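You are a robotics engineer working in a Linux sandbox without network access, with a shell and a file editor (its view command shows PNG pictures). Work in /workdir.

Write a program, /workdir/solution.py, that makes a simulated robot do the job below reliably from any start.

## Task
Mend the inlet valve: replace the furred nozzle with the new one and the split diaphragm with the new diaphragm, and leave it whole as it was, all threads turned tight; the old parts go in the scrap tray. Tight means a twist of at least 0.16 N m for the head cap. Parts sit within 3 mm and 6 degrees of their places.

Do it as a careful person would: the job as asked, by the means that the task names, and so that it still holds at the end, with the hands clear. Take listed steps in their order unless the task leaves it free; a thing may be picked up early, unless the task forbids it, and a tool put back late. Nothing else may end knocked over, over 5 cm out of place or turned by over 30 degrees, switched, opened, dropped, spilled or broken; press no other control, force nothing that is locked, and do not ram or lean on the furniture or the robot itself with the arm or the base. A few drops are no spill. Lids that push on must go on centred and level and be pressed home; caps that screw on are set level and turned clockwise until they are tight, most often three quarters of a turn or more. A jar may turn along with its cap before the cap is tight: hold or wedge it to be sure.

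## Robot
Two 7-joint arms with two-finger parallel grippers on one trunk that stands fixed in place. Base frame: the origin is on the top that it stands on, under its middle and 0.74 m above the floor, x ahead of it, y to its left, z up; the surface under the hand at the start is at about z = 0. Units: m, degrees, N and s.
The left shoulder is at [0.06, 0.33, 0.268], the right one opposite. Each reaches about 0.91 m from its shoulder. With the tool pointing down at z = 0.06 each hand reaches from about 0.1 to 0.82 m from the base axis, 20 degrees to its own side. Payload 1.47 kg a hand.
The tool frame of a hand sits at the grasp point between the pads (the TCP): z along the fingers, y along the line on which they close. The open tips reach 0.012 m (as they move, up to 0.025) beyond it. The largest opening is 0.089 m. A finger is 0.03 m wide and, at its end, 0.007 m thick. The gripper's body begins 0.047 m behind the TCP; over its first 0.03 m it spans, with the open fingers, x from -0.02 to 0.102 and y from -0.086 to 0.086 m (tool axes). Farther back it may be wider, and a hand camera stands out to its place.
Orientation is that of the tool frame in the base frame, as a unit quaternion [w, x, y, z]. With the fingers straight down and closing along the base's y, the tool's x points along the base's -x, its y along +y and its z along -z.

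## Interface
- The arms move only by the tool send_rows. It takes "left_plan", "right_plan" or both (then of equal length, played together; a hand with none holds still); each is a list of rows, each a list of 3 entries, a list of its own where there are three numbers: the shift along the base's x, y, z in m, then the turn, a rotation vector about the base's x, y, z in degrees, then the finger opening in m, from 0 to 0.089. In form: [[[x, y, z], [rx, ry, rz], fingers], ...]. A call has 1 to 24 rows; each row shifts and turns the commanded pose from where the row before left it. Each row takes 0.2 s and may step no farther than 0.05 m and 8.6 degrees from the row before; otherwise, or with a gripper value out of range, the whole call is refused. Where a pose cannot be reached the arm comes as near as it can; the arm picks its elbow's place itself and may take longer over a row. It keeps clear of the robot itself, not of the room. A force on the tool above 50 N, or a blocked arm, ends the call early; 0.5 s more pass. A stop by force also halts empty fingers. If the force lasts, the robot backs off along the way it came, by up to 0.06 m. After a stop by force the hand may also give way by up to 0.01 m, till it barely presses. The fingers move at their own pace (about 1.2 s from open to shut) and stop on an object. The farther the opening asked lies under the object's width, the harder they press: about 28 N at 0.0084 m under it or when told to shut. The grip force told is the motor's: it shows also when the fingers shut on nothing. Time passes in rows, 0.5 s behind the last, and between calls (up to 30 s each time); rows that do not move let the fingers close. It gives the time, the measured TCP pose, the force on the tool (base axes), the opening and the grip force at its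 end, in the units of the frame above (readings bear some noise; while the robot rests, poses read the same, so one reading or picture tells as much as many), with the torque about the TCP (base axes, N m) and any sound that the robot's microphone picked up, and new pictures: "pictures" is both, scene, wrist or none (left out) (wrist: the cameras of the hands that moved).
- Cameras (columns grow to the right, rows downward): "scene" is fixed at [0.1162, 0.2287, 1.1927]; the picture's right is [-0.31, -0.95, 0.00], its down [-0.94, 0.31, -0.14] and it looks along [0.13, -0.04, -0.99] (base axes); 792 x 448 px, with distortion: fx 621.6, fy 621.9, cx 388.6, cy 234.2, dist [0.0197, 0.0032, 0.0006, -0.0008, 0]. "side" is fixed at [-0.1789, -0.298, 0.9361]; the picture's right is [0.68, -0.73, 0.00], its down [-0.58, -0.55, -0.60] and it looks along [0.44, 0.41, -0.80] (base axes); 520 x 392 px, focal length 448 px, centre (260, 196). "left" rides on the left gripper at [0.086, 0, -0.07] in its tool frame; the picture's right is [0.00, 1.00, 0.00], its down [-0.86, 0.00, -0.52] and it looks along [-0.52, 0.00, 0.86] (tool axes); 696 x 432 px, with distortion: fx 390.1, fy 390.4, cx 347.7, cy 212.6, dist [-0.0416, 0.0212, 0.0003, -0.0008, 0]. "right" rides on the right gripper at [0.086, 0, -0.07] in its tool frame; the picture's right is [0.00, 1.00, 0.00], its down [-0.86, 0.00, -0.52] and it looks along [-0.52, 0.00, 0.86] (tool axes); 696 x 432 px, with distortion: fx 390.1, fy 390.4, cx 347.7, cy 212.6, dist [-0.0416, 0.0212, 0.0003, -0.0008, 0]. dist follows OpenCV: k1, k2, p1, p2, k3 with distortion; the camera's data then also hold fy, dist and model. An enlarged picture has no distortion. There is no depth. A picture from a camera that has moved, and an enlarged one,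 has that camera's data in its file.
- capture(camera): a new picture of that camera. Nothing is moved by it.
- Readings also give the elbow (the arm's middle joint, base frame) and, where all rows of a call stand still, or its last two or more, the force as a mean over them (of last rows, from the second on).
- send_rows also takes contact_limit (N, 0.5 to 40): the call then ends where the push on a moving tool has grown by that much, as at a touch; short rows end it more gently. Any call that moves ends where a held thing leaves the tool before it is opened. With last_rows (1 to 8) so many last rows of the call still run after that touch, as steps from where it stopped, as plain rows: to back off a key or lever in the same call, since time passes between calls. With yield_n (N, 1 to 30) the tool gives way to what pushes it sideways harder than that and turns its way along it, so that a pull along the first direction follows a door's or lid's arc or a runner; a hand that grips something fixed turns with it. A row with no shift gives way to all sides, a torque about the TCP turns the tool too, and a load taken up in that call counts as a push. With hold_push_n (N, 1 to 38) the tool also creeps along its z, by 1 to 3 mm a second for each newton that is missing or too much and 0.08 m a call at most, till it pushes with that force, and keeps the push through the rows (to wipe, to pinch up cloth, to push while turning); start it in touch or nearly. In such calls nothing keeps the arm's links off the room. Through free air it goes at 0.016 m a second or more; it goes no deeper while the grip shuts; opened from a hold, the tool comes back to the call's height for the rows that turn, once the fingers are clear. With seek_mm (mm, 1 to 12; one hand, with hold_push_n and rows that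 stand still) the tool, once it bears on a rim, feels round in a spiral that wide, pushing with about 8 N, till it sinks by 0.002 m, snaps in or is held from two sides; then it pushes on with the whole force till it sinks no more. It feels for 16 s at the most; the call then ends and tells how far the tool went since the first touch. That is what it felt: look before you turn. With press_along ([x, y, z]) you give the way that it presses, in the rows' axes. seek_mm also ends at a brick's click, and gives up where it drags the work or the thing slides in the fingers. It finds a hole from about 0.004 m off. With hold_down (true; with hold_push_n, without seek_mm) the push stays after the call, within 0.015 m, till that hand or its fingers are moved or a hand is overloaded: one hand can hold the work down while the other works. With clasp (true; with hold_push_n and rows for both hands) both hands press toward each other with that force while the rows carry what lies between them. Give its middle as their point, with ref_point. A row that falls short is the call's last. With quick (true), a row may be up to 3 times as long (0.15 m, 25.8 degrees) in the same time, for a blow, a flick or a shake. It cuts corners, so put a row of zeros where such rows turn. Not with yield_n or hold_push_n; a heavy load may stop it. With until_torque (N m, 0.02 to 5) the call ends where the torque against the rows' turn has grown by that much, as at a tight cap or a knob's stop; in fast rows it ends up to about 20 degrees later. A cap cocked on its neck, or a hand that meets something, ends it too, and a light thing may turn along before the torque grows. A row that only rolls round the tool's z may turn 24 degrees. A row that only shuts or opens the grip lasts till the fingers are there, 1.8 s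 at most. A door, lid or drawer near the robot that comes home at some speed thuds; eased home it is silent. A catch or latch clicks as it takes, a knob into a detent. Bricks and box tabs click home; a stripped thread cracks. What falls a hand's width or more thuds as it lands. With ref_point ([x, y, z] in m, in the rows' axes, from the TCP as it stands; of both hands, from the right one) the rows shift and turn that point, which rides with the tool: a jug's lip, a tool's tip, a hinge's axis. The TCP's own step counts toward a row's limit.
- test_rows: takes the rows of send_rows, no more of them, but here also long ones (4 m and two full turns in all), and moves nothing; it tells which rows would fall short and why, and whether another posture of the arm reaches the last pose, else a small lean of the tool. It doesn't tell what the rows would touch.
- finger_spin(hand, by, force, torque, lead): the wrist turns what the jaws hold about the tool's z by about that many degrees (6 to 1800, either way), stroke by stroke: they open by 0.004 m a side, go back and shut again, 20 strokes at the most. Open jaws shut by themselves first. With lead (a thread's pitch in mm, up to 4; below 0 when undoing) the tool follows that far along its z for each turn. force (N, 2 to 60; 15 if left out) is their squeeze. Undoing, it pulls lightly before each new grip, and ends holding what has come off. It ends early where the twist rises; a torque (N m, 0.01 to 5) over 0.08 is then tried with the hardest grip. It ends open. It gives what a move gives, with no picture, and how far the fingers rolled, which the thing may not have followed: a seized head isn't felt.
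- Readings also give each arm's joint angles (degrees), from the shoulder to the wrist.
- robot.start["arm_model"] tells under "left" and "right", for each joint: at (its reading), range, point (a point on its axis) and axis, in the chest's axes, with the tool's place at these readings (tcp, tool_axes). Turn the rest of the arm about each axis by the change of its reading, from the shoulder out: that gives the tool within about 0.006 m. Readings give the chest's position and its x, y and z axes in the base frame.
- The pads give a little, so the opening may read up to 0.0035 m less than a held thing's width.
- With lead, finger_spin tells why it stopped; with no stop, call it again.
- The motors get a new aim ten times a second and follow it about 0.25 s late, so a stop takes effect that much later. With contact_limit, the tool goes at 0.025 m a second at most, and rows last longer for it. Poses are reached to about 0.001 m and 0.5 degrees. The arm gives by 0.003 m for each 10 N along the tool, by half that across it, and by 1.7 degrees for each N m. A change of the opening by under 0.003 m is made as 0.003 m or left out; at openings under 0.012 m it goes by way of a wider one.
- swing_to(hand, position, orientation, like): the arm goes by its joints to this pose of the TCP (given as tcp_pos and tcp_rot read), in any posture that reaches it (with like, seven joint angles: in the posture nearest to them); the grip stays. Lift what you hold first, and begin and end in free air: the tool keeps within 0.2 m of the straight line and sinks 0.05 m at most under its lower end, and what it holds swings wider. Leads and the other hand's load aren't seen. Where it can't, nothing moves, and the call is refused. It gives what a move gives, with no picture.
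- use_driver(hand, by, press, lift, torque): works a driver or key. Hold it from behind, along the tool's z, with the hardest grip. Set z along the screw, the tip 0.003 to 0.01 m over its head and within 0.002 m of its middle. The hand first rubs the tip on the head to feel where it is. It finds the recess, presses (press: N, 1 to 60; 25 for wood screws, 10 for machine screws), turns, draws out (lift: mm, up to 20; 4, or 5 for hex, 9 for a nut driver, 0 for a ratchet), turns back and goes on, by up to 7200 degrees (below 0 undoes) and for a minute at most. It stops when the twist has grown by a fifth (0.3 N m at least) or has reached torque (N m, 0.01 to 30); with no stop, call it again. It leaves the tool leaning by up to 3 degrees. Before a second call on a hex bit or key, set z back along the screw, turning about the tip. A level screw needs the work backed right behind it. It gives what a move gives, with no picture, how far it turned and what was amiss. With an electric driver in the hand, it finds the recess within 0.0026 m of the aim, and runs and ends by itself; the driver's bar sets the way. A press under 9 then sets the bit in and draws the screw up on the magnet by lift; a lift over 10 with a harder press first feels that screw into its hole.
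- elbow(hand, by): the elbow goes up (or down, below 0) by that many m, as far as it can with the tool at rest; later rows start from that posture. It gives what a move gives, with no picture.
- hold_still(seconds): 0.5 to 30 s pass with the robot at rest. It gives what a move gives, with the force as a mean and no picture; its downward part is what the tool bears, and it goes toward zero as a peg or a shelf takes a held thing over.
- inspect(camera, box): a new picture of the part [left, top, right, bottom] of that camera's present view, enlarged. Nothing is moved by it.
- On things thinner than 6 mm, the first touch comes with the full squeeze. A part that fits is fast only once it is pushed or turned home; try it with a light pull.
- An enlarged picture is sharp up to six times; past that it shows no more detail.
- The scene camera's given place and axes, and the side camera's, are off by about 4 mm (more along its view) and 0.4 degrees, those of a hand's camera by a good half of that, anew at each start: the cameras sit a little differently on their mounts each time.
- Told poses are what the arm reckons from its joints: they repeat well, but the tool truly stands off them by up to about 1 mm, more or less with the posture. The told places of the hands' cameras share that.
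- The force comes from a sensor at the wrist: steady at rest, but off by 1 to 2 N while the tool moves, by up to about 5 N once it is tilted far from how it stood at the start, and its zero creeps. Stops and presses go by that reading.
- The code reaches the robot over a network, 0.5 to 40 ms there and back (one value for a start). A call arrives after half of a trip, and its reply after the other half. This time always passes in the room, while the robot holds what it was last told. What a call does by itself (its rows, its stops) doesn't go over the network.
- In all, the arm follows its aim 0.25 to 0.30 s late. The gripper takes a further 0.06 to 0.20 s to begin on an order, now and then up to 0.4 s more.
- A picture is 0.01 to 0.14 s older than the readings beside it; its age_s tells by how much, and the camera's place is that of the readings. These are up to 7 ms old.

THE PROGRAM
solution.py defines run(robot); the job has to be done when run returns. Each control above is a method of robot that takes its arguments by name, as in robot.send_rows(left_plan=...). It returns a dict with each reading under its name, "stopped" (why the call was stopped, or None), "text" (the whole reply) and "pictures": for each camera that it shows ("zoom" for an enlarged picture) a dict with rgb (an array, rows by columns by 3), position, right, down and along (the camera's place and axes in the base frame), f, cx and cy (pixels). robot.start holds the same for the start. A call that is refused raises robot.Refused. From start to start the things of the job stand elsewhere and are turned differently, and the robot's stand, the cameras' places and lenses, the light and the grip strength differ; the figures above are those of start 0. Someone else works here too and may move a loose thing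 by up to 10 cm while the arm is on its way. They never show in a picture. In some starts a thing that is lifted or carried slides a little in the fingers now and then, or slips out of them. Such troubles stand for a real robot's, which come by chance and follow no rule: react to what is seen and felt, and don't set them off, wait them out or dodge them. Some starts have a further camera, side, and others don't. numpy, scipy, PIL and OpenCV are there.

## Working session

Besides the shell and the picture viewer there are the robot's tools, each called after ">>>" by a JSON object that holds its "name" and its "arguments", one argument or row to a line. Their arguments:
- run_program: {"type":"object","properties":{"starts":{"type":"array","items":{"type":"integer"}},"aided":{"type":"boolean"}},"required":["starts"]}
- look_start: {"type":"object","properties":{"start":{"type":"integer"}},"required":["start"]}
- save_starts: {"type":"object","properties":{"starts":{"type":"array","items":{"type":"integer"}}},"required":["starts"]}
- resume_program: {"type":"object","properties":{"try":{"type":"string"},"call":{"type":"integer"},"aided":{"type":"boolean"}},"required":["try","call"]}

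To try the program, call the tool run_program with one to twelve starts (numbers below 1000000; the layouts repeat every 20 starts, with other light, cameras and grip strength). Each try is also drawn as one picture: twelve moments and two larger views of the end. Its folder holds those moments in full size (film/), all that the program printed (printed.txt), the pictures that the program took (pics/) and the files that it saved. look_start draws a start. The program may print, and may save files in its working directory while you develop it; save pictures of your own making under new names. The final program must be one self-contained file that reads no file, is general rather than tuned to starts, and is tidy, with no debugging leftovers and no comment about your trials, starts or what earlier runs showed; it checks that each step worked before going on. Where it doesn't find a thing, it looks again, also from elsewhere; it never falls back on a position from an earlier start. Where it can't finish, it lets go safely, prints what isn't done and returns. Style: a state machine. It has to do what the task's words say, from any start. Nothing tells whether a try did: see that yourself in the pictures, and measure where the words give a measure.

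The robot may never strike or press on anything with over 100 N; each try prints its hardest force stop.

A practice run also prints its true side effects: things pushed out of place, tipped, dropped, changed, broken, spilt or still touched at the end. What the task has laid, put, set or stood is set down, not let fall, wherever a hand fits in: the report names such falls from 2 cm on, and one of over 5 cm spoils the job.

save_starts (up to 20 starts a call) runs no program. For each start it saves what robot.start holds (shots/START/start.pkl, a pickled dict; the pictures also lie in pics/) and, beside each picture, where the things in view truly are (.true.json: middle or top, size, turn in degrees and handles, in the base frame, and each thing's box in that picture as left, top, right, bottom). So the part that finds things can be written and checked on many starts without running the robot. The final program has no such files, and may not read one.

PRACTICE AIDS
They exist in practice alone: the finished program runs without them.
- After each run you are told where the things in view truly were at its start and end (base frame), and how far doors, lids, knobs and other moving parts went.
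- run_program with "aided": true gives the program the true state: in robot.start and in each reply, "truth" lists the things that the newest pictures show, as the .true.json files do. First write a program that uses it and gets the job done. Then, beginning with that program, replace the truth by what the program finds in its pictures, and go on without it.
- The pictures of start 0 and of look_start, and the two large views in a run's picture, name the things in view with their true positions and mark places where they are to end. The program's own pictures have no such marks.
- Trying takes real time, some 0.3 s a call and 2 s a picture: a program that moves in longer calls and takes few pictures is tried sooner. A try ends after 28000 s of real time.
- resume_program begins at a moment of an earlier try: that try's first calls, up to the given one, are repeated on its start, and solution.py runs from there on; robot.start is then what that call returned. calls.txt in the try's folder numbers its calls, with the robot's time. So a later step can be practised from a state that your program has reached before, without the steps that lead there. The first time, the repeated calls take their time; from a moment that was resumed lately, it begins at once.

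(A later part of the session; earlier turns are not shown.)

View /tmp/a.png

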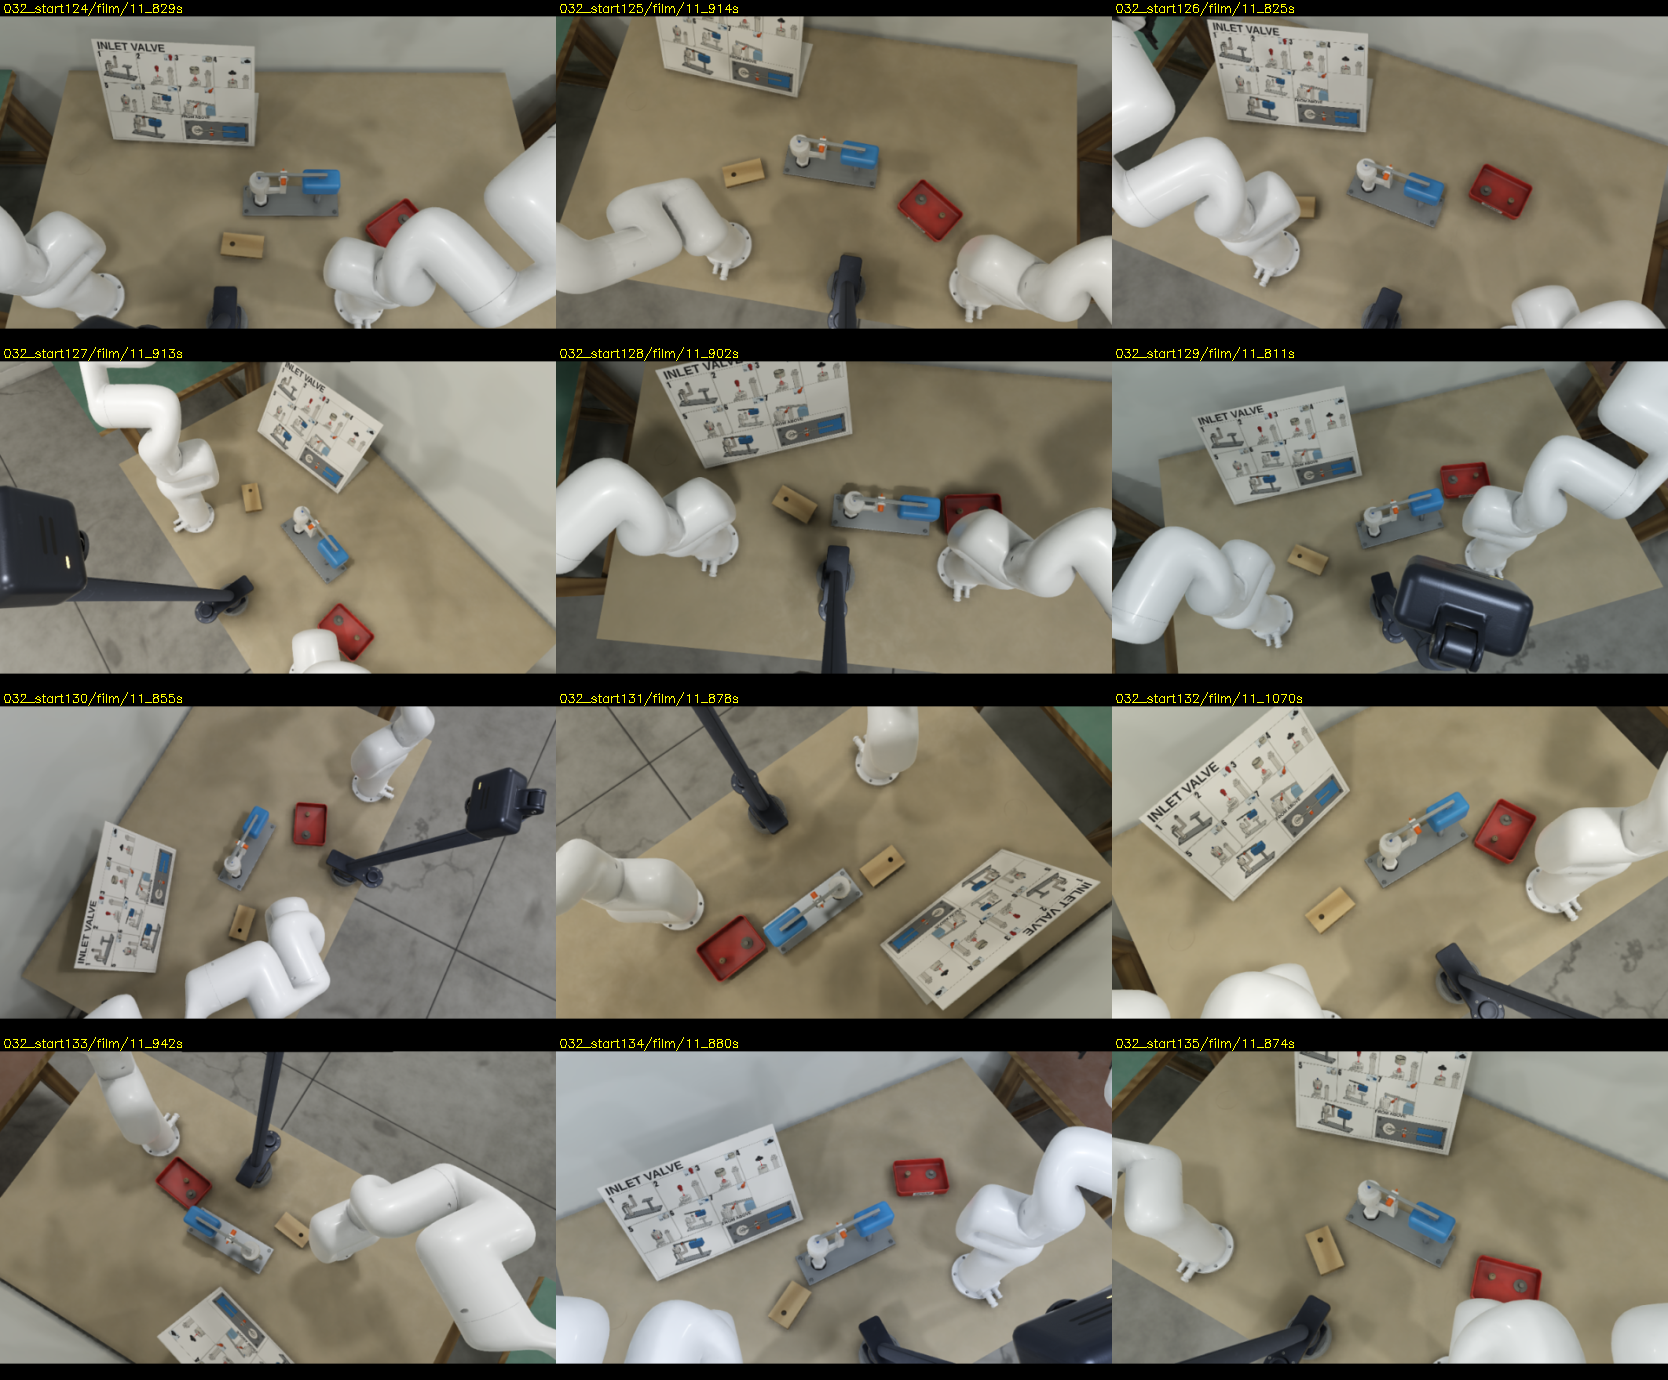

